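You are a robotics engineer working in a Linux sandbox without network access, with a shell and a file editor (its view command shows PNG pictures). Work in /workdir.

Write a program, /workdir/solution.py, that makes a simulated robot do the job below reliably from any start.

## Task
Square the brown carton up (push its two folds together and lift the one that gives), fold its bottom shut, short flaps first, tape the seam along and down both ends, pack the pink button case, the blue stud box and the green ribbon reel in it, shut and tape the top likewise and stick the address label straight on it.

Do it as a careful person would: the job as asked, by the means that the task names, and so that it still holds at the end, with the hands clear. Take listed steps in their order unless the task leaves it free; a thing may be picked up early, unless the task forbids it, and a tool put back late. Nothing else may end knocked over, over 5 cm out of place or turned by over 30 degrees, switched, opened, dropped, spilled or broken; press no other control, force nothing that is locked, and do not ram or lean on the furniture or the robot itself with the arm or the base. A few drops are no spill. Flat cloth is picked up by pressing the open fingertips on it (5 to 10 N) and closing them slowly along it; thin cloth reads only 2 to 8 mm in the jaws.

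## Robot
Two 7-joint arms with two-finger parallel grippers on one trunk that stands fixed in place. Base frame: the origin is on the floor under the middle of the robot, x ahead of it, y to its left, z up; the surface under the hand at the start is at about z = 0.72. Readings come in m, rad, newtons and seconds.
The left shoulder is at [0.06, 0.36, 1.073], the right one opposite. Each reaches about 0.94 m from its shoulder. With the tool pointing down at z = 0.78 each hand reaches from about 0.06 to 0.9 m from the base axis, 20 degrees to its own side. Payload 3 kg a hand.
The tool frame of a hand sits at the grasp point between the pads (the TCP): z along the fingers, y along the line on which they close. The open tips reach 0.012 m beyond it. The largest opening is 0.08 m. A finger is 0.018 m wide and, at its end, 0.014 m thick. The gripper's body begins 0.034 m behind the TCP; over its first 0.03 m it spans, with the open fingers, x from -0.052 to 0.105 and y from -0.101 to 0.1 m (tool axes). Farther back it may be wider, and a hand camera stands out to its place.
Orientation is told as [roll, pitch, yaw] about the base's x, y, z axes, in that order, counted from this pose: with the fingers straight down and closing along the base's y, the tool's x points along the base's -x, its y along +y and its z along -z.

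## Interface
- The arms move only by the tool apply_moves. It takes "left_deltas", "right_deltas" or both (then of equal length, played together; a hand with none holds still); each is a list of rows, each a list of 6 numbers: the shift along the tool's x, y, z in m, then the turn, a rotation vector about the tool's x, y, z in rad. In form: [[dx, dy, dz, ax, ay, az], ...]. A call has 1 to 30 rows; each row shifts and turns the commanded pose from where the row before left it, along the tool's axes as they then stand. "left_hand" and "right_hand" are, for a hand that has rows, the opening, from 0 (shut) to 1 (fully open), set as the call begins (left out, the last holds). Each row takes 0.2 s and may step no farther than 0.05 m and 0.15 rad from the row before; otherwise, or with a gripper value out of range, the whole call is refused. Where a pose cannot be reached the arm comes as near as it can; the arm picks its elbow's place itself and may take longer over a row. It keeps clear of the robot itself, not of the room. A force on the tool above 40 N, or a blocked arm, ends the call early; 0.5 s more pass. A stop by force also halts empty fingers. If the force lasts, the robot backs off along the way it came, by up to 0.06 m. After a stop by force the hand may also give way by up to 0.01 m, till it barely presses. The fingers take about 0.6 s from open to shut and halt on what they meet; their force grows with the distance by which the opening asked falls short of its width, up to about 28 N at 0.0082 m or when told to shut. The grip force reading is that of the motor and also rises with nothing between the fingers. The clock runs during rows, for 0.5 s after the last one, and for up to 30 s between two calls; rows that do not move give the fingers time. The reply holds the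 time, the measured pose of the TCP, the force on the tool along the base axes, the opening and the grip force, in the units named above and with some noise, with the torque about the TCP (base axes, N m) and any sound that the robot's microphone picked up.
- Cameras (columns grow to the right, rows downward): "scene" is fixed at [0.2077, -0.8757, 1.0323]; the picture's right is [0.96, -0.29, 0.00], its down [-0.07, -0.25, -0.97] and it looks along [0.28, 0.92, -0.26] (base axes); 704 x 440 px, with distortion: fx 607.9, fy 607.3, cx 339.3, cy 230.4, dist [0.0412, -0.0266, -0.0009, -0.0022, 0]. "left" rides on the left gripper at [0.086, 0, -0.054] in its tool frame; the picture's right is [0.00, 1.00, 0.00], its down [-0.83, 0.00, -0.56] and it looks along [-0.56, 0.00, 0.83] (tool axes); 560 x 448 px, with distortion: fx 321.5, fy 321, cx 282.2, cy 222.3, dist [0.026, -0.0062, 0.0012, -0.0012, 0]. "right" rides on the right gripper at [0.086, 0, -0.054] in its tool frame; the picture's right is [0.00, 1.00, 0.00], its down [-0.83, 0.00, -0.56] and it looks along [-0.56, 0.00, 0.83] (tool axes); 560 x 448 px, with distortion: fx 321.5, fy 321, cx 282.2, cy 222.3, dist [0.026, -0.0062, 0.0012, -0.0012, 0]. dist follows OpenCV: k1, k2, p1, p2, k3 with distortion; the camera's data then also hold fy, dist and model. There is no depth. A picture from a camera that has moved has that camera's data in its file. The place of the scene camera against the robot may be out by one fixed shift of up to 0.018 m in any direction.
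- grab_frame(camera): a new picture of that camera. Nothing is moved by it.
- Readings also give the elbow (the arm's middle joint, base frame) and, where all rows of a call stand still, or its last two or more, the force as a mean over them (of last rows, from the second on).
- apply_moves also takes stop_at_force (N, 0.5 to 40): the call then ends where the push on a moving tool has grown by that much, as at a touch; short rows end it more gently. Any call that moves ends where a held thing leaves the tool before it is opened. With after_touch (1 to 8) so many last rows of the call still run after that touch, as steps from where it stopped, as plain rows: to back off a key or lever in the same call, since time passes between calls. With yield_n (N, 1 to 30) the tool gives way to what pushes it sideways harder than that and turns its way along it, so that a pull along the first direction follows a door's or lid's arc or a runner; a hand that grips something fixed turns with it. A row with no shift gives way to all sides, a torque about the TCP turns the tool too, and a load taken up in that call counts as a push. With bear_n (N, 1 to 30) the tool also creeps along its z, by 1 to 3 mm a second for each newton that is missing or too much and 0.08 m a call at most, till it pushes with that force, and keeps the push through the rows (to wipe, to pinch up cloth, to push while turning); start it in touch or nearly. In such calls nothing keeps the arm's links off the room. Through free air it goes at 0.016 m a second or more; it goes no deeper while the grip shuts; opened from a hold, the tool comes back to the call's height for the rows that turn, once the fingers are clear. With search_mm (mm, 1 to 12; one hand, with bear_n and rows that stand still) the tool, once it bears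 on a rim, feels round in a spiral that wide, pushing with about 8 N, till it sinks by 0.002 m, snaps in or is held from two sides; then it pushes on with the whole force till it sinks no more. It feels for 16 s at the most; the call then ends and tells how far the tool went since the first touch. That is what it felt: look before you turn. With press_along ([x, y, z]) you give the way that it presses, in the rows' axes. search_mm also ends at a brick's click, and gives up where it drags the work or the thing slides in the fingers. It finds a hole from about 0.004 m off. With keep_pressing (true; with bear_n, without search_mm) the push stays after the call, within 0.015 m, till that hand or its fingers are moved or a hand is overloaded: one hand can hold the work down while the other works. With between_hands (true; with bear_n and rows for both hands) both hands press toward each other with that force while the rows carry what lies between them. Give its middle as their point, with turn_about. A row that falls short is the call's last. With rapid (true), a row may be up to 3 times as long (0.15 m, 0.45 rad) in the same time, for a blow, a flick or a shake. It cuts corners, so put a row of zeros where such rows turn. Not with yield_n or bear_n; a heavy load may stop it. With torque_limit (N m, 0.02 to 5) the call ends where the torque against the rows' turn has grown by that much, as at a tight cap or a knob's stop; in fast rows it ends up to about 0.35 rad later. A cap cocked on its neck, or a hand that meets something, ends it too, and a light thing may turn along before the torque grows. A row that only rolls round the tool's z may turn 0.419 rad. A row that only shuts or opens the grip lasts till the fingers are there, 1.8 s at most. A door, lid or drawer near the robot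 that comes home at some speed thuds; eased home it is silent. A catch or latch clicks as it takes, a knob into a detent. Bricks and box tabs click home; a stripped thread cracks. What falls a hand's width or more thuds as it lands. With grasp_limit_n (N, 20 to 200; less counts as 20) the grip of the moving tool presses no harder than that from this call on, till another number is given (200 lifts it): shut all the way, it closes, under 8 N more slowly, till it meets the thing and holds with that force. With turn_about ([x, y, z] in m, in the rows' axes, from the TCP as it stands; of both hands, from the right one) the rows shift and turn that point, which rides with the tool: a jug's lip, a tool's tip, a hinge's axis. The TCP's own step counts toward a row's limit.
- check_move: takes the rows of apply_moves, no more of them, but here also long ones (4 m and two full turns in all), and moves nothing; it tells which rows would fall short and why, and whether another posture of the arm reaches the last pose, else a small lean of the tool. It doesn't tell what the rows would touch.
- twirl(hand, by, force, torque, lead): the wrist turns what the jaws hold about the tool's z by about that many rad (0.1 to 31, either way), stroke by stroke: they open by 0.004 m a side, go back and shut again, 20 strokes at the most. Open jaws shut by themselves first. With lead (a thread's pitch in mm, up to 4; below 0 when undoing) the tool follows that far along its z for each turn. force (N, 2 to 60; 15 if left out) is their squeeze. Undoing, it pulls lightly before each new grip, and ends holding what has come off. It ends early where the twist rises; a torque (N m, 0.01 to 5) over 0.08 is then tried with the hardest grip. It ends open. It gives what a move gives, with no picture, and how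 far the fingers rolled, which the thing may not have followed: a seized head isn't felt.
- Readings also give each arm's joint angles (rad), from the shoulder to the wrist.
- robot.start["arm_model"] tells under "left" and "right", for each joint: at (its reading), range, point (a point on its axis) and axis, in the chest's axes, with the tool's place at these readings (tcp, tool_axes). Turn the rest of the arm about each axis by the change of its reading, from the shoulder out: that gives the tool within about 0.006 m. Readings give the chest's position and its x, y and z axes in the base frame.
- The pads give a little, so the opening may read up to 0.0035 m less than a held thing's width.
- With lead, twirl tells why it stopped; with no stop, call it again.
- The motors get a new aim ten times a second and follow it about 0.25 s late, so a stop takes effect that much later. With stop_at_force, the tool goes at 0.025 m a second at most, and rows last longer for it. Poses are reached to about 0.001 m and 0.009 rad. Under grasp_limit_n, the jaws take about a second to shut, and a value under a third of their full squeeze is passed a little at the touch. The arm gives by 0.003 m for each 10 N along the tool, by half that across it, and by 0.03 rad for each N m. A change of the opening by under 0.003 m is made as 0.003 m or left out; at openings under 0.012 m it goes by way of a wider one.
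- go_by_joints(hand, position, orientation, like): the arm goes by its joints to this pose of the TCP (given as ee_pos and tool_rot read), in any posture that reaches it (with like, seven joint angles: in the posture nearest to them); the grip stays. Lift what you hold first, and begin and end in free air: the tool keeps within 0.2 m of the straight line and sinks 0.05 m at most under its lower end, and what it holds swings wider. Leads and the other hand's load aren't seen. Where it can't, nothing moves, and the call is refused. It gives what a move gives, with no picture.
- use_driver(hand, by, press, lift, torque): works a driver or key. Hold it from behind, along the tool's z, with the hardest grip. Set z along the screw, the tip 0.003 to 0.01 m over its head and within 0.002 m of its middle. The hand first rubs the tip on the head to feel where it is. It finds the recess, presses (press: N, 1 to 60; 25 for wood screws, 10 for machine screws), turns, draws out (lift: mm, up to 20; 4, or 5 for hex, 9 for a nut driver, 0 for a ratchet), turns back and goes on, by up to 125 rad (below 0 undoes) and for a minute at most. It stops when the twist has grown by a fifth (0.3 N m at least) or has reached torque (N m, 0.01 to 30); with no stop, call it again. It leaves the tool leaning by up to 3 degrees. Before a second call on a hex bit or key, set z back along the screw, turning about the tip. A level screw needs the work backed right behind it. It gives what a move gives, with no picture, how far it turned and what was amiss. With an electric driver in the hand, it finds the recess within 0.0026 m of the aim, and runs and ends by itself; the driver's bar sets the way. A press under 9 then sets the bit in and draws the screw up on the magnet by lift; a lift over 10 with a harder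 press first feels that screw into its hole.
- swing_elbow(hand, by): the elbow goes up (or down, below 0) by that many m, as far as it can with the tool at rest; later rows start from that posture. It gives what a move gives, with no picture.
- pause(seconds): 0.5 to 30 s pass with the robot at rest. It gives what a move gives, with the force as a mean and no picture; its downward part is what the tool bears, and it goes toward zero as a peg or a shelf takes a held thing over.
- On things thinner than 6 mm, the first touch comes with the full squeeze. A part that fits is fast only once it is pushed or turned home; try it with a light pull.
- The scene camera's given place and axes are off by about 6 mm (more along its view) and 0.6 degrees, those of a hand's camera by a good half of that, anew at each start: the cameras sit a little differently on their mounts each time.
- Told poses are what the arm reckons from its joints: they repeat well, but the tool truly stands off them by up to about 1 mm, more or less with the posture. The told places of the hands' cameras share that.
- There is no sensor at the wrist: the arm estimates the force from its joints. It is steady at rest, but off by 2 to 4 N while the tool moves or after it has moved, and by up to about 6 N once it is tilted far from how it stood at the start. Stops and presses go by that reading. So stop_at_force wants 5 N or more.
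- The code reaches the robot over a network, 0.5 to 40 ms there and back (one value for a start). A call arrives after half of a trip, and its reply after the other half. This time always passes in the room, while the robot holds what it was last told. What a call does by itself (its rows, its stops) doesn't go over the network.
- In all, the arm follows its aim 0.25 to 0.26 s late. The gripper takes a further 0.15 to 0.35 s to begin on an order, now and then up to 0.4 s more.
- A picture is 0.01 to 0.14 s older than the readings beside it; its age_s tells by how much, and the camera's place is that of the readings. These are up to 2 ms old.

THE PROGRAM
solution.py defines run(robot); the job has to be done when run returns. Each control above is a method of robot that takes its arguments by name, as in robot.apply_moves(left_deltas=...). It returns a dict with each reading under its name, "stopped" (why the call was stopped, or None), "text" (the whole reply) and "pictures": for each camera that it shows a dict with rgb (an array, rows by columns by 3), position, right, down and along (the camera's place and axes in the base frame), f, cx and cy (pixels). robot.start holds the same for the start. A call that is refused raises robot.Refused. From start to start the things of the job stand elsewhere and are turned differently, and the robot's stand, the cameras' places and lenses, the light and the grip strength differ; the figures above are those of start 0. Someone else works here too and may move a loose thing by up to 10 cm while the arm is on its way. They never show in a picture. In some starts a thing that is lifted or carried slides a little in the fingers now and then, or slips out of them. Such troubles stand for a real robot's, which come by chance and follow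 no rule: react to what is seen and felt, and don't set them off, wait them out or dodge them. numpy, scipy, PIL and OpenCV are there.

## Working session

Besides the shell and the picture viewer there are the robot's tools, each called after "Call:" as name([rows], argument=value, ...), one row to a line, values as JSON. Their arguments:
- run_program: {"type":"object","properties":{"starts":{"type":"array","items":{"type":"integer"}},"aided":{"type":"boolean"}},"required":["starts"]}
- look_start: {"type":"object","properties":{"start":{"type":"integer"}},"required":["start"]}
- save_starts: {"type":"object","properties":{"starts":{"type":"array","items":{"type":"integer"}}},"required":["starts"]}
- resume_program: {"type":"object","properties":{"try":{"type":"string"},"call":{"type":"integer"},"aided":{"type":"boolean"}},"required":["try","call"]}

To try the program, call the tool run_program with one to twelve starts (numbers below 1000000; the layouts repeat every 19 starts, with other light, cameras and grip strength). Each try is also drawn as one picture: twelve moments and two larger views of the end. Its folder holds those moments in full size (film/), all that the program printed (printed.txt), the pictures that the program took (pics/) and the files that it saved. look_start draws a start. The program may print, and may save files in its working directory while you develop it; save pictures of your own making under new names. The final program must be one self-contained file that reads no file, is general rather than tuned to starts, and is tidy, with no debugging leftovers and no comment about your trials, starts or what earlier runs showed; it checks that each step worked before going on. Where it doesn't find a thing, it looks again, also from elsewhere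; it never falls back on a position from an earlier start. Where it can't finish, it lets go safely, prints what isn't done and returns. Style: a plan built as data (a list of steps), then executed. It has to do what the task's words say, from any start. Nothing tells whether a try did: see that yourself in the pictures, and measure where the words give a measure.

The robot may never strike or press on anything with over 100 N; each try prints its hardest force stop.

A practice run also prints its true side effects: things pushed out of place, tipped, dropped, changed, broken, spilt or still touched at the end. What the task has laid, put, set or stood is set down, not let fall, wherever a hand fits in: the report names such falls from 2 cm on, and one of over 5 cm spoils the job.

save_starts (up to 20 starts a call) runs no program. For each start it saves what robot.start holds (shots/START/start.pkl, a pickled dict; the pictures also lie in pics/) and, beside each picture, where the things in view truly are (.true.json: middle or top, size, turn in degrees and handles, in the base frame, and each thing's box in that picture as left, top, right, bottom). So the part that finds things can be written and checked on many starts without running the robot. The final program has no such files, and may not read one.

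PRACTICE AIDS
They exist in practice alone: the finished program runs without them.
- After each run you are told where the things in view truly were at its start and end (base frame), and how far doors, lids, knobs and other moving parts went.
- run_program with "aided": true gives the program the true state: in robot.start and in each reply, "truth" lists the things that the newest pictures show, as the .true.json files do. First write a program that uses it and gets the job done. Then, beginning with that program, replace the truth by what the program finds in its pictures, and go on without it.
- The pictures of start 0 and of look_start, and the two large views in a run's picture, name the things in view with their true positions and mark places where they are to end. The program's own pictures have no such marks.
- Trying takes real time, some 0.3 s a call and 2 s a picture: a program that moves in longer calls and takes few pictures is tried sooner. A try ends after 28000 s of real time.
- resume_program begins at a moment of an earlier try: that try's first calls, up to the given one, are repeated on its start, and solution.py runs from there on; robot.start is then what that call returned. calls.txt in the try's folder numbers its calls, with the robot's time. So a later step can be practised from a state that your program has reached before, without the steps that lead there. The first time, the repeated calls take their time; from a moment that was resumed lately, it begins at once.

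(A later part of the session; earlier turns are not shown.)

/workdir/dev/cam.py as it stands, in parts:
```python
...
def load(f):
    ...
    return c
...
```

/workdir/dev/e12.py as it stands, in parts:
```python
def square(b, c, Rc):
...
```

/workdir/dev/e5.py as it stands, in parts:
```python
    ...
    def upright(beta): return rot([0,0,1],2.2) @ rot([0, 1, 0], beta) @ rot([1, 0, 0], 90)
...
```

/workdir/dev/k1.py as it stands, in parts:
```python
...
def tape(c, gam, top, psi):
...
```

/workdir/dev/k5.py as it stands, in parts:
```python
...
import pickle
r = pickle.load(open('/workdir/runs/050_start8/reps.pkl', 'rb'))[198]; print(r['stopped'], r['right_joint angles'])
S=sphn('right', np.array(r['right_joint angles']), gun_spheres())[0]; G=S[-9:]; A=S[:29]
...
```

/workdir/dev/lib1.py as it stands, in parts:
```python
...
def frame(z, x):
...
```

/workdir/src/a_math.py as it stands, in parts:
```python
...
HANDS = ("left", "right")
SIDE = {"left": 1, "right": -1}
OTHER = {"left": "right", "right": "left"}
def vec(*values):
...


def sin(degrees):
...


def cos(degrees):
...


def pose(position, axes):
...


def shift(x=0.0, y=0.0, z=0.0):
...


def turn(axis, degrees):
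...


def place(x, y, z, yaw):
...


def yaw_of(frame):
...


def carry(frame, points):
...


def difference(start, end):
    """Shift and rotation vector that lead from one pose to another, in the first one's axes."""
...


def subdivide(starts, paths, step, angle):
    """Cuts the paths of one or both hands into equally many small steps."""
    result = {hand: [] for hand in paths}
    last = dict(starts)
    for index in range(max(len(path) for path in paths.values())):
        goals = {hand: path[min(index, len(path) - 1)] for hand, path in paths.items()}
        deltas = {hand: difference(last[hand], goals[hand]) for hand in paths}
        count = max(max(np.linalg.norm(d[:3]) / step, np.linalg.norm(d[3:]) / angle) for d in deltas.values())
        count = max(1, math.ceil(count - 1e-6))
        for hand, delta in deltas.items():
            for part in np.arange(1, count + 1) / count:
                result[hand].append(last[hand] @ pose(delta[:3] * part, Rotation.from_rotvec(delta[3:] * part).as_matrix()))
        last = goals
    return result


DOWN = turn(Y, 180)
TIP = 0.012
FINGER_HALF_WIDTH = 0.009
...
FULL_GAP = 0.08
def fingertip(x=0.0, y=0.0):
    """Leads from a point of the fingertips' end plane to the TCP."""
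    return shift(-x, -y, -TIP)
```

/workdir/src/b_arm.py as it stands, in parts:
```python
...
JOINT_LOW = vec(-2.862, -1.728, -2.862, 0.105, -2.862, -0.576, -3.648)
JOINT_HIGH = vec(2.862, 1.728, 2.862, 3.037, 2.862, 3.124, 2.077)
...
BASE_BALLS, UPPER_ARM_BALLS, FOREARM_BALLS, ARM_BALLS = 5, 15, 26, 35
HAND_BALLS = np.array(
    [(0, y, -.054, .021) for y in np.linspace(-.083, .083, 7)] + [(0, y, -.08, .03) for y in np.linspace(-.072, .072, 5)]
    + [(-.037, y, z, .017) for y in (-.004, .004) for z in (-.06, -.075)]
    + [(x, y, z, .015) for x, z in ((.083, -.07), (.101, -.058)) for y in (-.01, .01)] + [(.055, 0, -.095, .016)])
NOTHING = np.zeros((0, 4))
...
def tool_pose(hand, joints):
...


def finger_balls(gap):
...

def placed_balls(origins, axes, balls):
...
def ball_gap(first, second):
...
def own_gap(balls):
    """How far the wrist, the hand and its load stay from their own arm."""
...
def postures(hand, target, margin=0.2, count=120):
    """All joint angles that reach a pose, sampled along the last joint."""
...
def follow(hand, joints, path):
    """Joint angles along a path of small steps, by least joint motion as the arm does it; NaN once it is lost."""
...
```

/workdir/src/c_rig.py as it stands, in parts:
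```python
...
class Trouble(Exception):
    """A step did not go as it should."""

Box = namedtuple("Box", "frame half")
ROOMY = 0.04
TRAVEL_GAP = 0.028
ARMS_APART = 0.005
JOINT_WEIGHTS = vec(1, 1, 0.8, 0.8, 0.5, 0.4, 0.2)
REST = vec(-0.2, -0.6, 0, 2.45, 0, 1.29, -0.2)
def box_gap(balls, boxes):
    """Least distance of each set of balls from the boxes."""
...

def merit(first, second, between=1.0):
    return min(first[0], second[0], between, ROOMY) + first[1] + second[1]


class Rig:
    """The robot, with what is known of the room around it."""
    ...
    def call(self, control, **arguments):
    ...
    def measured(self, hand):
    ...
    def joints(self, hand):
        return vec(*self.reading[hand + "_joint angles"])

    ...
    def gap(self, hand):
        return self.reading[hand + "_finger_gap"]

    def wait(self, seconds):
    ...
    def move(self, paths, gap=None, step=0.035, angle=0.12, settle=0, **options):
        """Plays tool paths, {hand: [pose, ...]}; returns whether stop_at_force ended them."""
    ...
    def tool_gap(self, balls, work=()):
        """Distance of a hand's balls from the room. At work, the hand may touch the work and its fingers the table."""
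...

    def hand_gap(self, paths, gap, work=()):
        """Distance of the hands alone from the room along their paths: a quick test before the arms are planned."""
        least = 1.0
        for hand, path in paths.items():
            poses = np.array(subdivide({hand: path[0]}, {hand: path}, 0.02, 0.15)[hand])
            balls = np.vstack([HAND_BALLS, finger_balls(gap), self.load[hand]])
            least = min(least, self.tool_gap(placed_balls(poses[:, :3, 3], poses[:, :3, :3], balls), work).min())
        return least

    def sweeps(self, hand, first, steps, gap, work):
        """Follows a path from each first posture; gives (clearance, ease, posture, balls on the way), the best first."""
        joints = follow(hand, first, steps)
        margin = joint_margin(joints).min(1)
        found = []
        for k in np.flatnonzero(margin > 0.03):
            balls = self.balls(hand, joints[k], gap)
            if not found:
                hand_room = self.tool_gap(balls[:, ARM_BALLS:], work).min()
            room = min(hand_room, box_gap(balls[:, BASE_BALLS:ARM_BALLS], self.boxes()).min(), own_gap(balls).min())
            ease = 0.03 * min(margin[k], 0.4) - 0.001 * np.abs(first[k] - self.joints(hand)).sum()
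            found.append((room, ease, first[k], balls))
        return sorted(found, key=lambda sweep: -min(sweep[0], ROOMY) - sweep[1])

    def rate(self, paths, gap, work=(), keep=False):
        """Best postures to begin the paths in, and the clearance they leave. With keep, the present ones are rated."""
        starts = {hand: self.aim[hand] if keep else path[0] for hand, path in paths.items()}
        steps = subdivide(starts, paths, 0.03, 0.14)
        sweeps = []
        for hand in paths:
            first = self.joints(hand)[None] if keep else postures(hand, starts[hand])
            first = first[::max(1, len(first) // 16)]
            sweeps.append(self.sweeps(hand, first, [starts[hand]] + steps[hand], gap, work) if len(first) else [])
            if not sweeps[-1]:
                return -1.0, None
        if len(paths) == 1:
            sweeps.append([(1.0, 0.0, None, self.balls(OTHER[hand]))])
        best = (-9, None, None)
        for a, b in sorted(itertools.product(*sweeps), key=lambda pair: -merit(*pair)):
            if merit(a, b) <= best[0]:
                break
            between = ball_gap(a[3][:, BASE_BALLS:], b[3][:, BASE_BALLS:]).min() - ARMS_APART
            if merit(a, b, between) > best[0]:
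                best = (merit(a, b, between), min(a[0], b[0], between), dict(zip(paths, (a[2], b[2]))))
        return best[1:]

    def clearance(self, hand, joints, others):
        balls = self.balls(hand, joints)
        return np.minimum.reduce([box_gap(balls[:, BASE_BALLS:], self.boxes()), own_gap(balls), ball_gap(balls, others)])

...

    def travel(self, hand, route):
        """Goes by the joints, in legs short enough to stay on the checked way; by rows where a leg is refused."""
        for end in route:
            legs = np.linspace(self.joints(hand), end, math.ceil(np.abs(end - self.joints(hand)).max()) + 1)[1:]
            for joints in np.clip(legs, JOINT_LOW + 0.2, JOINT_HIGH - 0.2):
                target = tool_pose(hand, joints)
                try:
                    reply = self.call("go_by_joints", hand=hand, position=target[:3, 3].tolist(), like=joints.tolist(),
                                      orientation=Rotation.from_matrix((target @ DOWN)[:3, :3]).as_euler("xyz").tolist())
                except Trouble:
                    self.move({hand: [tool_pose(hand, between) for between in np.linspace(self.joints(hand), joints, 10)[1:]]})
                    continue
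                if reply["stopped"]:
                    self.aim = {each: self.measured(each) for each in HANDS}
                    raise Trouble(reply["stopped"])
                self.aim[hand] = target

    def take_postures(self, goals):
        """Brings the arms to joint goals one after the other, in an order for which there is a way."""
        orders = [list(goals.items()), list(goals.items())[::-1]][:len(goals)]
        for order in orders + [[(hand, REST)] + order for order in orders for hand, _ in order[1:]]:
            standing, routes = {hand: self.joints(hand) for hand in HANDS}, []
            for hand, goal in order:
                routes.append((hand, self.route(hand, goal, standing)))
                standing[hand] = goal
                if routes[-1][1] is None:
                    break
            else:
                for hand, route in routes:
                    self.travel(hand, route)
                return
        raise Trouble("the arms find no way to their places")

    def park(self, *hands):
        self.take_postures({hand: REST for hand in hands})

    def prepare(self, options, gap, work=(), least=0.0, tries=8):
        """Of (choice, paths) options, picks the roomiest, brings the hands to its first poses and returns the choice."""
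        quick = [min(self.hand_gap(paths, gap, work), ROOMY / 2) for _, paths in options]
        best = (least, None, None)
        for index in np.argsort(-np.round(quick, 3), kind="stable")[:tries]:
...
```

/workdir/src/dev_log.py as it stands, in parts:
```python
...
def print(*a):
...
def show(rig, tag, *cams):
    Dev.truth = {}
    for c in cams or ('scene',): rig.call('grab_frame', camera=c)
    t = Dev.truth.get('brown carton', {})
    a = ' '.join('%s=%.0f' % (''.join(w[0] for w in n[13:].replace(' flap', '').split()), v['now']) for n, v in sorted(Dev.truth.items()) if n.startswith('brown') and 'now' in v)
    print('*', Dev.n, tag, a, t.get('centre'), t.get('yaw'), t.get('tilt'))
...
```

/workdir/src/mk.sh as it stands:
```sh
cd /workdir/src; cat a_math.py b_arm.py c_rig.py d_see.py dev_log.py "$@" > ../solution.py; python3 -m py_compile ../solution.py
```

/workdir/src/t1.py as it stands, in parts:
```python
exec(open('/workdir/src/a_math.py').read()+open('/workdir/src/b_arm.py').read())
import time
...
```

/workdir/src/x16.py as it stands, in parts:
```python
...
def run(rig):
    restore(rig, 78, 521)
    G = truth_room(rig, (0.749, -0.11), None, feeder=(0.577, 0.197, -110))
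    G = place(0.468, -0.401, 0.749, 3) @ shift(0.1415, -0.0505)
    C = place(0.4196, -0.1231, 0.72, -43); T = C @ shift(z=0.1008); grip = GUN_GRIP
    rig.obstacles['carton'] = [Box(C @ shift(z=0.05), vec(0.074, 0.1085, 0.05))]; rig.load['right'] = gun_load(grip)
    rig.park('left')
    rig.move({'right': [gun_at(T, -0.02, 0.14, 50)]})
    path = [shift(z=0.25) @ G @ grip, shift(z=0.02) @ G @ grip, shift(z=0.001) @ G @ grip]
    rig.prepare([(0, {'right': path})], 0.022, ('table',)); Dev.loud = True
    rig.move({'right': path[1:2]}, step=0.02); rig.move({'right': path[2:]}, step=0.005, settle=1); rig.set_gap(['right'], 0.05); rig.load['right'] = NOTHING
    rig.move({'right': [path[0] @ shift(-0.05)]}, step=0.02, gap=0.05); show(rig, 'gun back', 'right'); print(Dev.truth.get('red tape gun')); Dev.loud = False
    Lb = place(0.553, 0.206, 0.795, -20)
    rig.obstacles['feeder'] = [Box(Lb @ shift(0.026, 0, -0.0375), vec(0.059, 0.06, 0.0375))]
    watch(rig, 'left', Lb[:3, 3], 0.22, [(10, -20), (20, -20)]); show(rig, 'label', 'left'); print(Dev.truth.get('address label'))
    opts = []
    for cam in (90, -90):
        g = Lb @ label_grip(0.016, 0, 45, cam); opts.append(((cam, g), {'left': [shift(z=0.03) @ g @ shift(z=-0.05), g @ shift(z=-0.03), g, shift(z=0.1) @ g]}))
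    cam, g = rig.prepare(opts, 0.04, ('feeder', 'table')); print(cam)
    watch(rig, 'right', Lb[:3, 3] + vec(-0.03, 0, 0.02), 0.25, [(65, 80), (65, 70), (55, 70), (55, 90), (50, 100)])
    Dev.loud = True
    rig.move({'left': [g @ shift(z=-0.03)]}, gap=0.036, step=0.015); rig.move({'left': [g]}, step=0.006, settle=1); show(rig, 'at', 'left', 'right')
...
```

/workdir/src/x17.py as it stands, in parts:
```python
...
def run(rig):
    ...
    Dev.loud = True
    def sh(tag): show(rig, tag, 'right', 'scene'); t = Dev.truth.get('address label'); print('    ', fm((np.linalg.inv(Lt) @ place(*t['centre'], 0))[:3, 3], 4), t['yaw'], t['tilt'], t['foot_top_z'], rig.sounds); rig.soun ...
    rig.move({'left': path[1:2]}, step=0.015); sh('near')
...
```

```bash
cd /workdir/src; mkdir -p old; cp c_rig.py old/c_rig_v1.py; cp dev_log.py old/dev_log_v1.py; mv x[0-9]*.py t1.py old/; cp off.py old/
python3 - <<'E'
import re
s=open('a_math.py').read()
s=s.replace('''def subdivide(''','''def blend(start, end, part):
    delta = difference(start, end) * part
    return start @ pose(delta[:3], Rotation.from_rotvec(delta[3:]).as_matrix())


def subdivide(''')
s=s.replace('''    return shift(-x, -y, -TIP)
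''','''    return shift(-x, -y, -TIP)


def pointing(frame, spin=0, x=0.0, y=0.0):
    """Tool pose that points down a frame's z and has a point of the fingertips at its origin."""
    return frame @ turn(Z, spin) @ DOWN @ fingertip(x, y)


def raised(frame, height):
    return shift(z=height) @ frame
''')
open('a_math.py','w').write(s)

s=open('c_rig.py').read()
s=s.replace('''Box = namedtuple("Box", "frame half")
''','''Box = namedtuple("Box", "frame half")
Leg = namedtuple("Leg", "poses step gap hold", defaults=(0.02, None, 0))
Motion = namedtuple("Motion", "legs work note onward", defaults=((), None, {}))
''')
s=s.replace('''def merit(''','''def paths_of(legs):
    """Each hand's poses through the legs; a hand that a pose doesn't name stays where it is."""
    poses = [each for leg in legs for each in leg.poses]
    now = {hand: next(each[hand] for each in poses if hand in each) for hand in HANDS if any(hand in each for each in poses)}
    paths = {hand: [] for hand in now}
    for each in poses:
        now.update(each)
        for hand in now:
            paths[hand].append(now[hand])
    return paths


def merit(''')
a=s.index('    def hand_gap('); b=s.index('    def sweeps(')
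s=s[:a]+'''    def widest(self, hand, motion):
        gaps = [leg.gap for leg in motion.legs if leg.gap is not None and hand in leg.poses[0]]
        return max(gaps, default=self.gap(hand))

    def hand_balls(self, motion):
        """The balls of each hand alone along a motion."""
        for hand, path in paths_of(motion.legs).items():
            poses = np.array(subdivide({hand: path[0]}, {hand: path + motion.onward.get(hand, [])}, 0.02, 0.15)[hand])
            balls = np.vstack([HAND_BALLS, finger_balls(self.widest(hand, motion)), self.load[hand]])
            yield placed_balls(poses[:, :3, 3], poses[:, :3, :3], balls)

    def hand_gap(self, motion):
        """Distance of the hands alone from the room: a quick test before the arms are planned."""
        return min(self.tool_gap(balls, motion.work).min() for balls in self.hand_balls(motion))

'''+s[b:]
a=s.index('    def rate('); b=s.index('    def clearance(')
s=s[:a]+'''    def rate(self, motion, keep=()):
        """The clearance that a motion leaves, and the best postures to begin it in; hands in keep stay in theirs."""
        paths = paths_of(motion.legs)
        starts = {hand: self.aim[hand] if hand in keep else path[0] for hand, path in paths.items()}
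        steps = subdivide(starts, paths, 0.03, 0.14)
        sweeps = []
        for hand, path in paths.items():
            first = self.joints(hand)[None] if hand in keep else postures(hand, starts[hand])
            onward = subdivide({hand: path[-1]}, {hand: motion.onward.get(hand, path[-1:])}, 0.03, 0.14)[hand]
            way = [starts[hand]] + steps[hand] + onward
            first = first[::max(1, len(first) // 16)]
            sweeps.append(self.sweeps(hand, first, way, self.widest(hand, motion), motion.work) if len(first) else [])
            if not sweeps[-1]:
                return -1.0, None
        together = len(steps[hand]) + 1
        if len(paths) == 1:
            sweeps.append([(1.0, 0.0, None, self.balls(OTHER[hand]))])
        best = (-9, None, None)
        for a, b in sorted(itertools.product(*sweeps), key=lambda pair: -merit(*pair)):
            if merit(a, b) <= best[0]:
                break
            between = ball_gap(a[3][:together, BASE_BALLS:], b[3][:together, BASE_BALLS:]).min() - ARMS_APART
            if merit(a, b, between) > best[0]:
                goals = {hand: sweep[2] for hand, sweep in zip(paths, (a, b)) if hand not in keep}
                best = (merit(a, b, between), min(a[0], b[0], between), goals)
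        return best[1:]

    def choose(self, motions, keep=(), enough=ROOMY / 2, tries=10):
        """The first motion that leaves enough room, else the roomiest: (clearance, postures, motion)."""
        motions = list(motions)
        quick = [min(self.hand_gap(motion), enough) for motion in motions]
        best = (-1.0, None, None)
        for index in np.argsort(-np.round(quick, 3), kind="stable")[:tries]:
            if best[0] >= quick[index] - 0.002:
                break
            room, goals = self.rate(motions[index], keep)
            if room > best[0]:
                best = (room, goals, motions[index])
        return best

'''+s[b:]
a=s.index('    def travel(')
s=s[:a]+'''    def travel(self, hand, route):
        """Goes by the joints, in legs short enough to stay on the checked way; by rows where a leg is refused."""
        for end in route:
            legs = np.linspace(self.joints(hand), end, math.ceil(np.abs(end - self.joints(hand)).max()) + 1)[1:]
            for joints in np.clip(legs, JOINT_LOW + 0.2, JOINT_HIGH - 0.2):
                target = tool_pose(hand, joints)
                try:
                    reply = self.call("go_by_joints", hand=hand, position=target[:3, 3].tolist(), like=joints.tolist(),
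                                      orientation=Rotation.from_matrix((target @ DOWN)[:3, :3]).as_euler("xyz").tolist())
                except Trouble:
                    self.move({hand: [tool_pose(hand, between) for between in np.linspace(self.joints(hand), joints, 10)[1:]]})
                    continue
                if reply["stopped"]:
                    self.aim = {each: self.measured(each) for each in HANDS}
                    raise Trouble(reply["stopped"])
                self.aim[hand] = target

    def take_postures(self, goals):
        """Brings the arms to joint goals one after the other, in an order for which there is a way."""
        orders = [list(goals.items()), list(goals.items())[::-1]][:len(goals)]
        for order in orders + [[(hand, REST)] + order for order in orders for hand, _ in order[1:]]:
            standing, routes = {hand: self.joints(hand) for hand in HANDS}, []
            for hand, goal in order:
                routes.append((hand, self.route(hand, goal, standing)))
                standing[hand] = goal
                if routes[-1][1] is None:
                    break
            else:
                for hand, route in routes:
                    self.travel(hand, route)
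                return
        raise Trouble("the arms find no way to their places")

    def park(self, *hands):
        goals = {hand: REST for hand in hands if np.abs(self.joints(hand) - REST).max() > 0.2}
        if goals:
            self.take_postures(goals)

    def prepare(self, motions, keep=(), least=0.0, **limits):
        """Chooses among motions and brings the hands to the first poses of the chosen one."""
        room, goals, motion = self.choose(motions, keep, **limits)
        if room < least:
            raise Trouble("there is no room for the hands")
        for _ in range(3):
            self.take_postures(goals)
            goals = {hand: joints for hand, joints in goals.items() if np.abs(self.joints(hand) - joints).max() > 0.15}
            if not goals or self.rate(motion, HANDS)[0] > min(room, ROOMY / 2) - 0.005:
                return motion
        raise Trouble("the arms don't take the postures that they need")

    def play(self, legs):
        for leg in legs:
            self.move(paths_of([leg]), gap=leg.gap, step=leg.step, angle=0.07 if leg.step < 0.015 else 0.12)
            if leg.hold:
                self.wait(leg.hold)

    def perform(self, motions, **limits):
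        self.play(self.prepare(motions, **limits).legs)
'''
open('c_rig.py','w').write(s)
E
cat > e_things.py <<'E'


# ---------------------------------------------------------------- the things and their measures

HALF_WIDTH, HALF_LENGTH, WALL, FLAP, BOARD = 0.0735, 0.1085, 0.096, 0.07, 0.0035
LEFT_FOLD, RIGHT_FOLD, SHORT_WALL = 0.105, -0.245, 0.14
HALF_TUBE = WALL / 2 + FLAP
UPRIGHT, BOTTOM_UP = 0.099, 0.167
Standing = namedtuple("Standing", "frame rim short long")
GOODS = {"pink button case": vec(0.04, 0.026, 0.015), "blue stud box": vec(0.0425, 0.025, 0.016),
         "green ribbon reel": vec(0.028, 0.028, 0.014)}
REEL = "green ribbon reel"
GUN_HALF_HEIGHT, HANDLE_WIDTH = 0.029, 0.0218
GUN_GRIP = shift(-0.182, 0.033) @ DOWN
GUN_BALLS = np.array([(0, 0, -0.015, 0.015), (0, 0, 0.015, 0.015), (-0.04, 0.02, 0, 0.034), (-0.106, 0.06, 0, 0.058)]
                     + [(x, 0.033, 0, 0.019) for x in np.arange(-0.18, -0.29, -0.026)])
LABEL_HALF = vec(0.057, 0.038)
FEEDER_HEIGHT = 0.075
LABEL_BALLS = np.array([(x, 0, z, 0.025) for x in (-0.02, 0.02) for z in (0.03, 0.06, 0.09)])


def block(frame, half_x, half_y, height):
    """A box that stands on a frame."""
    return Box(frame @ shift(z=height / 2), vec(half_x, half_y, height / 2))


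def flat_boxes(frame):
    return [block(frame @ shift(y=(LEFT_FOLD + RIGHT_FOLD) / 2), HALF_TUBE, (LEFT_FOLD - RIGHT_FOLD) / 2, 0.012)]


def tube_boxes(frame, half=HALF_TUBE):
    return [block(frame, half, HALF_LENGTH + 0.005, 2 * HALF_WIDTH)]


def hinge(carton, side):
    """Frame of an upper flap's hinge, with x out of the wall; the long walls are at 0 and 180 degrees."""
    long = side % 180 == 0
    return carton.frame @ turn(Z, side) @ shift(0.072 if long else 0.105, 0, carton.rim - (0 if long else 0.004))


def on_flap(angle, reach, off):
    """A point beside a flap that is folded inward by the angle: so far from the hinge, so far off its outer face."""
    return shift(off * cos(angle) - reach * sin(angle), 0, reach * cos(angle) + off * sin(angle))


def standing_boxes(carton):
    flaps = [(side, carton.short, HALF_WIDTH) if side % 180 else (side, carton.long, HALF_LENGTH) for side in (0, 90, 180, 270)]
    return [block(carton.frame, HALF_WIDTH, HALF_LENGTH, carton.rim)] + [
        block(hinge(carton, side) @ turn(Y, -angle), BOARD / 2, half, FLAP) for side, angle, half in flaps]


def lid(carton):
    """Frame in the middle of the shut flaps' outer face, with y along the seam."""
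    return carton.frame @ shift(z=carton.rim + BOARD / 2)


def gun_boxes(frame):
    """The gun's frame sits in its roller, with x along the handle and y toward the roll."""
    roll = [Box(frame @ shift(-0.106, 0.06) @ turn(Z, angle), vec(0.05, 0.0225, GUN_HALF_HEIGHT)) for angle in (0, 45, 90, 135)]
    return roll + [Box(frame @ shift(-0.03, 0.015), vec(0.045, 0.028, GUN_HALF_HEIGHT)),
                   Box(frame @ shift(-0.23, 0.033), vec(0.066, 0.012, 0.016))]


def feeder_boxes(label):
    """The label's frame sits in its middle, with x away from the end that juts out."""
    return [block(label @ shift(0.013, 0, -FEEDER_HEIGHT), 0.072, 0.06, FEEDER_HEIGHT)]


def goods_boxes(name, frame):
    half = GOODS[name]
    if name == REEL:
        return [Box(frame @ turn(Z, angle), half * (0.97, 0.4, 1)) for angle in (0, 45, 90, 135)]
    return [Box(frame, half)]


def held(balls, grip):
    """Balls of a thing as they ride with the tool that holds it."""
    return np.c_[carry(np.linalg.inv(grip), balls[:, :3]), balls[:, 3]]


def goods_balls(name):
    half = GOODS[name]
    return np.array([(x, y, 0, half[2] * 1.2) for x in np.linspace(-1, 1, 3) * (half[0] - half[2])
                     for y in vec(-1, 1) * (half[1] - half[2])])
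E
cat > f_motions.py <<'E'


# ---------------------------------------------------------------- motions; each function gives its variants, the best first

SQUEEZE = 0.0055
AT_CARTON = ("carton",)


def drag_motions(start, end):
    """Both hands press on the flat carton and slide it over the table."""
    def press(frame, lift=0.0):
        return {"left": pointing(frame @ shift(0, 0.05, 0.006 + lift), -90),
                "right": pointing(frame @ shift(0, -0.2, 0.009 + lift), -90)}

    yield Motion([Leg([press(start, 0.12), press(start, 0.02)], gap=0.048), Leg([press(start)], 0.005),
                  Leg([press(blend(start, end, part)) for part in np.linspace(0.2, 1, 5)], 0.008),
                  Leg([press(end, 0.12)])], AT_CARTON)


def square_motions(flat):
    """The folds are pushed together; the right one gives and is lifted over the top, so that it springs back square."""
    def left(along, height):
        return {"left": pointing(flat @ shift(0, LEFT_FOLD + along, height) @ turn(X, -8), -90, -FINGER_HALF_WIDTH)}

    def right(along, height, lean=20):
        return {"right": pointing(flat @ shift(0, along, height) @ turn(X, lean), -90, FINGER_HALF_WIDTH)}

    def arc(angle, reach):
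        lean = 20 - max(angle - 90, 0) / 3
        return right(RIGHT_FOLD + SHORT_WALL - reach * cos(angle), BOARD + reach * sin(angle), lean)

    outside = RIGHT_FOLD - 0.011
    yield Motion([
        Leg([left(0.01, 0.13) | right(outside, 0.13), left(0.01, 0.02) | right(outside, 0.02)], gap=0.048),
        Leg([left(0.01, 0.004) | right(outside, 0.0084), left(-0.005, 0.002) | right(RIGHT_FOLD + 0.005, 0.008)], 0.004),
        Leg([left(-0.005, 0.003) | arc(5, 0.135), left(-0.004, 0.003) | arc(10, 0.136), left(-0.002, 0.004) | arc(20, 0.139),
             left(0, 0.004) | arc(30, 0.14), left(0, 0.004) | arc(35, 0.14)], 0.004),
        Leg([left(0.004, 0.02), left(0.05, 0.2)]),
        Leg([arc(angle, 0.14) for angle in range(40, 91, 10)] + [arc(angle, 0.138) for angle in (100, 110, 120, 130, 134)],
            0.006, hold=2),
        Leg([arc(125, 0.16), arc(105, 0.16), arc(90, 0.16), arc(90, 0.25)], 0.012)], AT_CARTON)


def palms(body, point, spin, depth, lean):
    """Both hands' fingertips on the short walls of a body; the wrists lean that far toward the spin from its z."""
    result = {}
    for hand in HANDS:
        wall = body @ shift(point[0], SIDE[hand] * HALF_LENGTH, point[1]) @ turn(Y, spin - 90) @ turn(X, 90 * SIDE[hand])
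        result[hand] = wall @ shift(FINGER_HALF_WIDTH, 0, depth) @ turn(Y, -lean) @ fingertip(FINGER_HALF_WIDTH)
    return result


def squeezed_carry(bodies, point, spin, lean, gap):
    """Takes a body between both hands at its first pose and sets it down at its last; the second leg is the squeeze."""
    def at(body, depth):
        return palms(body, point, spin, depth, lean)

    first, last = bodies[0], bodies[-1]
    return Motion([Leg([at(raised(first, 0.09), -0.032), at(first, -0.028)], gap=gap),
                   Leg([at(first, -0.012), at(first, SQUEEZE)], 0.005),
                   Leg([at(body, SQUEEZE) for body in bodies[1:-1]], 0.01),
                   Leg([at(last, SQUEEZE), at(last, -0.008)], 0.004),
                   Leg([at(last, -0.022), at(raised(last, 0.1), -0.03)])], AT_CARTON)


def quarter_turn(start, end, half_x, half_z, lift):
    """Poses of a body's middle while it is tipped away from the robot, just clear of the table."""
    def at(angle, above):
        return raised(blend(start, end, angle / 90), above + half_z * cos(angle) + half_x * sin(angle)) @ turn(Y, angle)

    return [at(0, 0)] + [at(angle, lift) for angle in range(0, 91, 10)] + [at(90, 0)]


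def stand_motions(start, end):
    """The lying tube is stood on its top flaps."""
    bodies = quarter_turn(start, end, HALF_TUBE, HALF_WIDTH, 0.012)
    return (squeezed_carry(bodies, point, spin, lean, 0.04)
            for lean in (12, 25) for point, spin in (((-0.025, 0.027), -25), ((-0.025, 0.035), -40), ((-0.025, 0.04), -55)))


def lay_motions(start, end):
    """The carton, taped bottom up, is laid on its side with its open end toward the robot."""
    bodies = quarter_turn(start, end, HALF_WIDTH, (BOTTOM_UP + BOARD / 2) / 2, 0.012)
    return (squeezed_carry(bodies, (-0.05, 0.056), spin, lean, 0.014) for lean in (12, 25) for spin in (-75, -65, -85, -55))


def raise_motions(start, end):
    """One hand pinches the upper flap of the lying carton and turns it upright."""
    half = (BOTTOM_UP + BOARD / 2) / 2
    bodies = quarter_turn(start, end, half, HALF_WIDTH, 0.02)
    for slant, spin, hand in itertools.product((30, 15, 45, 0), (90, -90), HANDS):
        grip = shift(0.016 - half, 0, HALF_WIDTH - BOARD / 2) @ turn(Z, -SIDE[hand] * slant) @ turn(Y, 90) @ turn(Z, spin)
        first, last = bodies[0] @ grip, bodies[-1] @ grip
        yield Motion([Leg([{hand: raised(first, 0.03) @ shift(z=-0.07)}, {hand: first @ shift(z=-0.045)}], gap=0.034),
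                      Leg([{hand: first}], 0.01), Leg([{hand: first}], gap=0, hold=1),
                      Leg([{hand: body @ grip} for body in bodies[1:-1]], 0.012), Leg([{hand: raised(last, 0.002)}], 0.004),
                      Leg([{hand: raised(last, 0.002)}], gap=0.03, hold=1), Leg([{hand: last @ shift(z=-0.08)}])], AT_CARTON, hand)


def turn_motions(carton, end):
    """The standing carton is carried to another place and heading."""
    bodies = [carton.frame] + [raised(blend(carton.frame, end, part), 0.004) for part in np.linspace(0, 1, 6)] + [end]
    return (squeezed_carry(bodies, (0, carton.rim - 0.032), 0, lean, 0.07) for lean in (62, 54))


def tuck_motions(carton):
    """Both short flaps are folded in, well past square, and held there."""
    def at(inward, height):
        return {hand: pointing(hinge(carton, 90 * SIDE[hand]) @ shift(-inward, 0, height), -90 * SIDE[hand], 0, -0.055 * SIDE[hand])
                for hand in HANDS}

    arc = [at(reach * sin(angle), reach * cos(angle)) for angle, reach in ((0, .05), (20, .048), (40, .045), (60, .04), (75, .037))]
    deepest = at(0.024, -0.033) if carton.rim == BOTTOM_UP else at(0.029, -0.028)
    yield Motion([Leg([at(-0.025, 0.11), at(-0.025, 0.05)], gap=FULL_GAP),
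                  Leg(arc + [at(0.035, 0), at(0.033, -0.018), deepest], 0.007, hold=8),
                  Leg([at(0.035, -0.015), at(0.04, 0), at(0.04, 0.04), at(0.02, 0.11)], 0.015)], AT_CARTON)


def long_flap_motions(carton, face, leans, entry, fold, hold, leave):
    """Each hand folds a long flap, from outside (face 1) or inside (-1), through (angle, reach, off) stations."""
    for lean, sides, spins in itertools.product(leans, ((180, 0), (0, 180)), itertools.product((0, 180), repeat=2)):
        def at(angle, reach, off, lift=0.0):
            result = {}
            for hand, side, spin in zip(HANDS, sides, spins):
                axes = turn(Y, lean) @ turn(Z, spin)
                corner = FINGER_HALF_WIDTH * np.clip(8 * face * vec(cos(angle), 0, sin(angle)) @ axes[:3, 0], -1, 1)
                point = raised(hinge(carton, side), lift) @ on_flap(angle, reach, face * (off + BOARD / 2))
                result[hand] = pointing(point @ axes, 0, corner)
            return result

        yield Motion([Leg([at(*entry[0], lift=0.05)] + [at(*station) for station in entry], gap=0.048),
                      Leg([at(*station) for station in fold], 0.01, hold=hold),
                      Leg([at(*station) for station in leave], 0.015)], AT_CARTON)


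def close_motions(carton):
    """The long flaps are folded down onto the short ones and held there."""
    first = min(carton.long, 10) - 2
    fold = [(angle, 0.05 - max(angle, 0) / 18000, 0) for angle in np.linspace(first, 90, 9)] + [(90, 0.045, -0.003)]
    return long_flap_motions(carton, 1, (40, 48, 32), [(first, 0.075, 0.022), (first, 0.055, 0.014)], fold, 9,
                             [(70, 0.045, 0), (50, 0.045, 0), (30, 0.05, 0), (20, 0.1, 0.01)])


def spread_motions(carton):
    """The long flaps are folded outward, so that a hand can reach down between them."""
    return long_flap_motions(carton, -1, (35, 45, 25), [(0, 0.09, 0.02), (0, 0.055, 0.02)],
                             [(angle, 0.052, 0) for angle in range(0, -106, -15)], 4,
                             [(-90, 0.055, 0), (-60, 0.06, 0.003), (-30, 0.09, 0.008), (-20, 0.13, 0.008)])


def pick_motions(name, frame, grips, hands):
    """Takes one of the goods from above; the note names the hand and the grip, counted from the thing's middle."""
    gap = min(FULL_GAP, 2 * GOODS[name][1] + 0.022)
    for grip, spin, hand in itertools.product(grips, range(0, 360, 30 if name == REEL else 180), hands):
        tool = frame @ turn(Z, spin) @ grip
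        yield Motion([Leg([{hand: raised(tool, 0.13)}, {hand: raised(tool, 0.04)}], gap=gap), Leg([{hand: tool}], 0.01),
                      Leg([{hand: tool}], gap=0, hold=1), Leg([{hand: raised(tool, 0.15)}])], (name,), (hand, grip))


def level_grips(name):
    return [pointing(shift(z=-0.006) @ turn(Y, -pitch)) for pitch in (0, 15, -15)]


def packing_grips(name):
    """A box is taken aslant near one end: under an upright hand, its other end then reaches down to the carton's floor."""
    half = GOODS[name]
    if name == REEL:
        return [pointing(shift(z=half[2] - 0.015))]
    return [pointing(shift(0.014 - half[0], 0, half[2] - 0.014) @ turn(Y, -pitch)) for pitch in (24, 12, 0)]


def put_motions(name, hand, grip, frame):
    """Sets one of the goods down on the table."""
    for spin in range(0, 360, 30 if name == REEL else 180):
        tool = frame @ turn(Z, spin) @ grip
        yield Motion([Leg([{hand: raised(tool, 0.13)}, {hand: raised(tool, 0.015)}]), Leg([{hand: raised(tool, 0.001)}], 0.005),
                      Leg([{hand: raised(tool, 0.001)}], gap=2 * GOODS[name][1] + 0.016, hold=1),
                      Leg([{hand: raised(tool, 0.13)}])], (name,))


def pack_motions(name, hand, grip, carton, ends):
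    """Lowers a box to one of the carton's ends, or the reel onto the boxes; the note names the end."""
    half = GOODS[name]
    corners = carry(pointing(np.eye(4)) @ np.linalg.inv(grip), list(itertools.product(*zip(-half, half))))
    along = 0.0 if name == REEL else HALF_LENGTH - BOARD - 0.002 - corners[:, 0].max()
    for end in ends:
        def at(offset, height):
            return {hand: pointing(carton.frame @ turn(Z, 90 * end) @ shift(offset, 0, height))}

        entry, lowest = max(along - 0.012, 0.018), 0.056
        inside = max(along, 0.016)
        yield Motion([Leg([at(entry, 0.24), at(entry, 0.1)], 0.015), Leg([at(entry, 0.07), at(inside, 0.064), at(inside, lowest)], 0.005),
                      Leg([at(inside, lowest)], gap=2 * half[1] + 0.012, hold=1), Leg([at(inside, 0.22)], 0.015)], AT_CARTON, end)


def gun_motions(gun, gap):
    """Goes down to the gun's handle, takes or lets go of it, and rises again."""
    tool = gun @ GUN_GRIP
    for ahead in (0, 0.06):
        high = {"right": raised(gun @ shift(ahead) @ GUN_GRIP, 0.2)}
        yield Motion([Leg([high, {"right": raised(tool, 0.07)}, {"right": raised(tool, 0.02)}], gap=None if gap else 0.05),
                      Leg([{"right": tool}], 0.005), Leg([{"right": tool}], gap=gap, hold=1),
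                      Leg([{"right": raised(tool, 0.07)}, high])], ("gun", "table"))


ROLLER = 0.012
ON_WALL = HALF_LENGTH + ROLLER
TAIL = 0.042
TACK = [(ON_WALL + 0.015, 0.04, 96), (ON_WALL + 0.01, -TAIL, 96), (ON_WALL - 0.0065, -TAIL, 96)]
CLIMB = [(ON_WALL - 0.0065, 0.008, 96), (0.11, 0.013, 96), (0.1, 0.012, 95), (0.08, 0.011, 85)]
ALONG = [(0.06, 0.009, 65), (0.03, 0.008, 50), (-0.09, 0.008, 38)]
DESCEND = [(-HALF_LENGTH, 0.009, 35), (-0.116, 0.007, 35), (-ON_WALL, 0.001, 35), (-ON_WALL, -0.006, 35),
           (0.0027 - ON_WALL, -0.012, 35), (0.0027 - ON_WALL, -TAIL, 35)]
CUT = [(0.0027 - ON_WALL, -TAIL, slope) for slope in (46, 50, 54, 58)]
LEAVE = [(-0.13, -0.04, 54), (-0.125, 0.02, 56), (-0.03, 0.1, 60)]


def roller_poses(carton, grip, stations):
    """Stations are (place along the seam, height over the lid, slope of the gun) of the roller."""
    return [{"right": lid(carton) @ shift(0, along, height) @ turn(Z, 90) @ turn(Y, slope) @ turn(X, 90) @ grip}
            for along, height, slope in stations]


def holder(carton, along, heading, lean, height):
    """The left hand with a finger on either long flap, beside the tape."""
    point = lid(carton) @ shift(0, along, height) @ turn(Z, heading) @ turn(Y, lean)
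    return {"left": pointing(point, 180, FINGER_HALF_WIDTH)}


def tape_start_motions(carton, grip):
    """The left hand holds the flaps shut while the tape is tacked to the near end and drawn up onto the lid."""
    onward = {"right": [each["right"] for each in roller_poses(carton, grip, ALONG + DESCEND + CUT + LEAVE)]}
    tack = roller_poses(carton, grip, TACK)
    for heading, lean in ((225, 25), (225, 32), (215, 20), (235, 30)):
        def hold(height):
            return holder(carton, -0.05, heading, lean, height)

        yield Motion([Leg([hold(0.08) | tack[0]]), Leg([hold(0.08), hold(0.01)], 0.015, FULL_GAP), Leg([hold(-0.005)], 0.005),
                      Leg(tack[1:2], 0.012), Leg(tack[2:], 0.004, hold=0.5), Leg(roller_poses(carton, grip, CLIMB), 0.004),
                      Leg([hold(0.03), {"left": shift(-0.02, 0.03) @ hold(0.08)["left"]}], 0.015)], AT_CARTON, None, onward)


def tape_end_motions(carton, grip):
    """The left hand holds the carton from behind the gun while the tape is rolled down the far end and cut."""
    for heading, lean in ((90, 30), (90, 40), (105, 25), (75, 35)):
        def hold(height):
            return holder(carton, 0.06, heading, lean, height)

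        yield Motion([Leg([hold(0.08) | roller_poses(carton, grip, ALONG)[-1]]), Leg([hold(0.08), hold(0.01)], 0.015, FULL_GAP),
                      Leg([hold(-0.005)], 0.005), Leg(roller_poses(carton, grip, DESCEND), 0.004),
                      *(Leg([each], 0.004) for each in roller_poses(carton, grip, CUT)),
                      Leg(roller_poses(carton, grip, LEAVE[:2]), 0.01), Leg([hold(0.03), {"left": shift(0, 0.05) @ hold(0.1)["left"]}]),
                      Leg(roller_poses(carton, grip, LEAVE[2:]))], AT_CARTON)


def label_grip(spin):
    return shift(0.016 - LABEL_HALF[0], 0, 0.005) @ turn(Y, 135) @ turn(Z, spin) @ fingertip()


def peel_motions(label):
    """Pinches the end of the label that juts out of the feeder and peels it off; the note is the hand's spin."""
    for spin in (90, -90):
        def at(ahead, lift, back=0.0):
            return {"left": label @ shift(ahead, 0, lift) @ label_grip(spin) @ shift(z=-back)}

        yield Motion([Leg([at(0, 0.03, 0.05), at(0, 0, 0.03)], gap=0.036), Leg([at(0, 0)], 0.006), Leg([at(0, 0)], gap=0, hold=1),
                      Leg([at(0.002, 0.02), at(0.008, 0.05), at(0.02, 0.12)], 0.005)], ("feeder", "table"), spin)


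def stick_motions(carton):
    """Trails the hanging label onto the lid, along the seam, and lets go; the note is where it then lies."""
    hanging = 2 * LABEL_HALF[0] - 0.016
    for aside, heading, spin in itertools.product((-0.025, 0.025), (-90, 90), (90, -90)):
        target = lid(carton) @ shift(aside) @ turn(Z, heading)

        def at(height, back=0.0):
            along = LABEL_HALF[0] - math.sqrt(hanging ** 2 - min(height, 0.08) ** 2) - back
            return {"left": target @ shift(along, 0, height) @ turn(Y, 135) @ turn(Z, spin) @ fingertip()}

        yield Motion([Leg([at(0.16), at(0.09)], 0.015), Leg([at(height) for height in (0.08, 0.07, 0.055, 0.04, 0.025, 0.012)], 0.005),
                      Leg([at(0.017)], gap=0.012, hold=1), Leg([at(0.017, 0.04)], 0.004),
                      Leg([{"left": raised(at(0.017, 0.05)["left"], 0.08)}])], AT_CARTON, target)


def press_motions(label):
    """Dabs the label down all over with the fingertips."""
    for spin, hand in itertools.product((0, 180), HANDS):
        def at(along, height):
            return {hand: pointing(label @ shift(along, 0, height), spin)}

        dabs = [at(along, height) for along in (0, 0.023, 0.046, -0.023, -0.046) for height in (0.008, -0.003, -0.003, 0.008)]
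        yield Motion([Leg([at(0, 0.08), at(0, 0.02)], gap=0.03), Leg(dabs, 0.005), Leg([at(0, 0.1)])], AT_CARTON)
E
cat > off.py <<'E'
"""offline helpers: exec(open('/workdir/src/off.py').read())"""
import os, sys, builtins, pickle, glob, time
os.makedirs('/tmp/off', exist_ok=True); os.chdir('/tmp/off')
for f in sorted(glob.glob('/workdir/src/[a-w]_*.py')): exec(compile(open(f).read(), f, 'exec'))
np.set_printoptions(precision=4, suppress=True, linewidth=160)
def fm(v, k=3): return ' '.join('%.*f' % (k, x) for x in np.ravel(v))
class Fake:
    class Refused(Exception): pass
    def __init__(s, start): s.start = start
def rig_at(run, n):
    d = glob.glob('/workdir/runs/%s*' % run)[0]
    return Rig(Fake(pickle.load(open(d + '/reps.pkl', 'rb'))[n]))
TRUTH = pickle.load(open('/workdir/src/truth19.pkl', 'rb'))
def truth_room(rig, L):
    rig.obstacles['table'] = [Box(shift(L[0] - 0.2, L[1] - 0.6, 0.62), vec(0.29, 1.01, 0.1))]
    rig.obstacles['leaflet'] = [Box(shift(L[0], L[1], 0.853) @ turn(Y, 36) @ shift(0.02), vec(0.022, 0.21, 0.165))]
    rig.obstacles['clutter'] = [Box(shift(L[0] + x, L[1] + y, 0.72), vec(0.022, 0.022, 0.11)) for x, y in ((-0.161, -0.408), (-0.241, -0.45), (-0.161, -0.493))]
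def true_frames(T):
    F = lambda n, z, a=0: place(*T[n]['centre'][:2], z, T[n]['yaw'] + a)
    out = {n: F(n, 0.72 + h[2]) for n, h in GOODS.items() if n in T}
    if 'red tape gun' in T: out['gun'] = F('red tape gun', 0.749) @ shift(0.1415, -0.0505)
    if 'address label' in T: out['label'] = F('address label', 0.795, 90)
    if 'brown carton' in T: out['flat'] = F('brown carton', 0.72, 90)
    return out
def fake_rig(st):
    rig = rig_at('078', 520); T = TRUTH[st]
    for h in HANDS: rig.reading[h + '_joint angles'] = list(REST); rig.aim[h] = tool_pose(h, REST); rig.reading[h + '_finger_gap'] = 0.08
    rig.L = T['leaflet']['centre']; truth_room(rig, rig.L); rig.F = true_frames(T)
    rig.obstacles['gun'] = gun_boxes(rig.F['gun']); rig.obstacles['feeder'] = feeder_boxes(rig.F['label'])
    return rig
def explain(rig, motion, keep=()):
    if motion is None: return 'unreachable'
    room, goals = rig.rate(motion, keep); work = motion.work; paths = paths_of(motion.legs)
    if goals is None: return 'unreachable'
    steps = subdivide({h: p[0] for h, p in paths.items()}, paths, 0.03, 0.14); out = []; B = {}
    for h in paths:
        on = subdivide({h: paths[h][-1]}, {h: motion.onward.get(h, paths[h][-1:])}, 0.03, 0.14)[h]
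        q = follow(h, goals.get(h, rig.joints(h)), [paths[h][0]] + steps[h] + on)[0]; b = rig.balls(h, q, rig.widest(h, motion)); n = len(b); B[h] = b[:len(steps[h]) + 1]
        for name, boxes in rig.obstacles.items():
            hi = ARM_BALLS if name in work else ARM_BALLS + len(HAND_BALLS) if (name == 'table' and work) else b.shape[1]
            g = box_gap(b[:, BASE_BALLS:hi, None], boxes); k = np.unravel_index(g.argmin(), g.shape); out.append((g.min(), '%s:%s b%d @%d%%' % (h[0], name, k[1] + BASE_BALLS, 100 * k[0] / n)))
        g = own_gap(b); out.append((g.min(), '%s:own @%d%%' % (h[0], 100 * g.argmin() / n)))
    if len(paths) == 2: g = ball_gap(B['left'], B['right']) - ARMS_APART; out.append((g.min(), 'arms @%d%%' % (100 * g.argmin() / len(g))))
    return '; '.join('%d %s' % (1000 * g, t) for g, t in sorted(out)[:2])
E
cat > /tmp/t.py <<'E'
exec(open('/workdir/src/off.py').read())
for st in range(19):
    rig=fake_rig(st); L=np.array(rig.L[:2]); print(st, fm(L), '|', ' | '.join('%s %s %d'%(k[:4],fm(v[:2,3]-L,2),yaw_of(v)) for k,v in rig.F.items()))
rig=fake_rig(8); S=place(0.42,-0.11,0.72,0); T=place(0.39,-0.15,0.72,-38); F=place(0.364,-0.1,0.72,0)
def ev(tag,boxes,motions,load=None):
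    rig.obstacles['carton']=boxes; t=time.time(); g=rig.obstacles['gun']
    if load is not None: rig.load['right']=load; del rig.obstacles['gun']; rig.reading['right_finger_gap']=0.022
    motions=list(motions); r,q,m=rig.choose(motions); t=time.time()-t
    print('%-8s %5.1fs %4d'%(tag,t,r*1000), [i for i,x in enumerate(motions) if x is m], explain(rig,m)); rig.load['right']=NOTHING; rig.obstacles['gun']=g
def sv(tag,c,f,*a,**k): ev(tag,standing_boxes(c),f(c,*a),**k)
ev('drag',flat_boxes(F),drag_motions(rig.F['flat'],F)); ev('square',flat_boxes(F),square_motions(F)); ev('stand',tube_boxes(F),stand_motions(F,S))
for rim in (BOTTOM_UP,UPRIGHT):
    lo=0 if rim==BOTTOM_UP else -55
    sv('tuck',Standing(S,rim,0,lo),tuck_motions); sv('close',Standing(S,rim,90,lo),close_motions); sv('turn',Standing(S,rim,90,50),turn_motions,T)
    sv('tape1',Standing(T,rim,90,90),tape_start_motions,GUN_GRIP,load=held(GUN_BALLS,GUN_GRIP)); sv('tape2',Standing(T,rim,90,90),tape_end_motions,GUN_GRIP,load=held(GUN_BALLS,GUN_GRIP))
sv('back',Standing(T,BOTTOM_UP,90,90),turn_motions,S); ev('lay',standing_boxes(Standing(S,BOTTOM_UP,90,90)),lay_motions(S,S)); ev('raise',tube_boxes(S,0.085),raise_motions(S,S))
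sv('spread',Standing(S,UPRIGHT,0,0),spread_motions); c=Standing(S,UPRIGHT,0,-55)
for n in GOODS: ev('pack',standing_boxes(c),pack_motions(n,'left',packing_grips(n)[0],c,(1,-1)))
ev('gun',standing_boxes(Standing(T,UPRIGHT,90,50)),gun_motions(rig.F['gun'],0)); c=Standing(T,UPRIGHT,90,90)
ev('peel',standing_boxes(c),peel_motions(rig.F['label'])); ev('stick',standing_boxes(c),stick_motions(c)); ev('press',standing_boxes(c),press_motions(lid(c)@turn(Z,90)))
E
python3 /tmp/t.py
```

```text
0 0.743 -0.210 | pink -0.44 0.31 17 | blue -0.29 0.36 -157 | gree -0.14 0.17 -70 | gun -0.13 -0.29 9 | labe -0.19 0.30 0 | flat -0.32 0.09 0
1 0.793 -0.160 | pink -0.42 0.33 65 | blue -0.31 0.27 115 | gree -0.19 0.06 -102 | gun -0.15 -0.31 3 | labe -0.16 0.32 -19 | flat -0.36 0.05 13
2 0.730 -0.221 | pink -0.38 0.35 -8 | blue -0.27 0.29 -85 | gree -0.15 0.15 78 | gun -0.14 -0.25 13 | labe -0.18 0.33 -4 | flat -0.31 0.10 -3
3 0.743 -0.260 | pink -0.40 0.29 -7 | blue -0.30 0.30 -101 | gree -0.15 0.15 -59 | gun -0.14 -0.29 8 | labe -0.12 0.30 19 | flat -0.34 0.09 -17
4 0.793 -0.160 | pink -0.42 0.35 -152 | blue -0.31 0.30 89 | gree -0.14 0.17 -70 | gun -0.14 -0.30 8 | labe -0.15 0.32 -1 | flat -0.32 0.07 -23
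5 0.743 -0.310 | pink -0.36 0.29 -114 | blue -0.26 0.28 -95 | gree -0.19 0.14 62 | gun -0.14 -0.29 9 | labe -0.14 0.33 -3 | flat -0.40 0.11 7
6 0.743 -0.160 | pink -0.42 0.32 89 | blue -0.33 0.27 -97 | gree -0.14 0.17 -70 | gun -0.05 -0.35 -2 | labe -0.18 0.32 -13 | flat -0.31 0.08 5
7 0.844 -0.202 | pink -0.43 0.33 147 | blue -0.33 0.27 108 | gree -0.15 0.17 -74 | gun -0.15 -0.29 8 | labe -0.17 0.31 4 | flat -0.33 0.10 4
8 0.743 -0.110 | pink -0.44 0.26 86 | blue -0.31 0.25 -10 | gree -0.17 0.01 -7 | gun -0.13 -0.33 3 | labe -0.19 0.31 -15 | flat -0.38 0.07 2
9 0.828 -0.256 | pink -0.39 0.29 51 | blue -0.24 0.32 79 | gree -0.36 0.40 -72 | gun -0.15 -0.26 9 | labe -0.12 0.36 0 | flat -0.34 0.11 27
10 0.793 -0.310 | pink -0.40 0.34 123 | blue -0.27 0.32 87 | gree -0.19 0.12 -64 | gun -0.15 -0.29 6 | labe -0.16 0.30 -4 | flat -0.37 0.12 1
11 0.843 -0.210 | pink -0.36 0.23 172 | blue -0.37 0.30 172 | gree -0.19 0.20 152 | gun -0.14 -0.29 9 | labe -0.15 0.33 -1 | flat -0.35 0.07 2
12 0.843 -0.260 | pink -0.42 0.30 63 | blue -0.27 0.28 23 | gree -0.17 0.13 -10 | gun -0.16 -0.31 5 | labe -0.15 0.29 1 | flat -0.34 0.06 13
13 0.843 -0.260 | pink -0.43 0.25 -36 | blue -0.33 0.29 -109 | gree -0.16 0.14 -83 | gun -0.13 -0.30 9 | labe -0.19 0.32 -15 | flat -0.30 0.04 23
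14 0.743 -0.210 | pink -0.39 0.36 -18 | blue -0.27 0.27 97 | gree -0.15 0.07 -70 | gun -0.13 -0.29 9 | labe -0.19 0.30 0 | flat -0.32 0.09 0
15 0.743 -0.310 | pink -0.42 0.29 -61 | blue -0.30 0.30 131 | gree -0.17 0.10 -80 | gun -0.14 -0.25 18 | labe -0.20 0.32 -2 | flat -0.38 0.08 4
16 0.743 -0.160 | pink -0.43 0.27 -179 | blue -0.33 0.28 164 | gree -0.17 0.17 -59 | gun -0.14 -0.34 2 | labe -0.16 0.31 9 | flat -0.35 0.06 6
17 0.743 -0.210 | pink -0.44 0.32 92 | blue -0.32 0.27 4 | gree -0.17 0.08 -79 | gun -0.16 -0.26 10 | labe -0.14 0.30 19 | flat -0.38 0.08 15
18 0.746 -0.242 | pink -0.38 0.24 105 | blue -0.30 0.30 -97 | gree -0.20 0.14 -62 | gun -0.15 -0.34 5 | labe -0.21 0.31 0 | flat -0.37 0.04 34
drag       0.1s  -59 [0] -59 r:stand b13 @64%; -9 arms @68%
square     0.1s -1000 [] unreachable
stand      0.2s -1000 [] unreachable
tuck       0.1s    4 [0] 4 l:carton b32 @55%; 4 r:carton b32 @55%
close      0.9s   13 [3] 13 l:carton b32 @66%; 13 r:carton b32 @66%
turn       0.1s -1000 [] unreachable
tape1      0.1s   23 [0] 23 arms @81%; 50 r:own @64%
tape2      0.4s  -13 [0] -13 r:own @30%; 53 arms @96%
tuck       0.1s    6 [0] 6 l:carton b32 @55%; 6 r:carton b32 @55%
close      0.7s  -30 [18] -30 l:stand b20 @14%; -16 arms @65%
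turn       0.1s   27 [0] 27 l:carton b32 @50%; 44 r:carton b32 @31%
tape1      0.1s   23 [0] 23 arms @81%; 33 r:leaflet b30 @16%
tape2      0.1s   40 [0] 40 r:clutter b30 @36%; 53 arms @96%
back       0.1s -1000 [] unreachable
lay        0.3s -1000 [] unreachable
raise      0.2s  -57 [0] -57 l:stand b30 @0%; 41 l:table b35 @12%
spread     0.3s   20 [1] 20 l:stand b30 @63%; 25 arms @23%
pack       0.1s    3 [0] 3 l:carton b34 @50%; 101 l:table b35 @50%
pack       0.1s    3 [1] 3 l:carton b34 @55%; 68 l:stand b16 @50%
pack       0.1s    9 [1] 9 l:carton b34 @55%; 75 l:stand b16 @55%
gun        0.0s   36 [0] 36 r:clutter b42 @45%; 49 r:carton b41 @50%
peel       0.0s   89 [0] 89 l:feeder b32 @38%; 135 l:table b32 @38%
stick      0.1s   72 [0] 72 l:carton b32 @55%; 79 l:table b35 @55%
press      0.1s   41 [0] 41 l:stand b16 @74%; 95 l:carton b32 @77%
```

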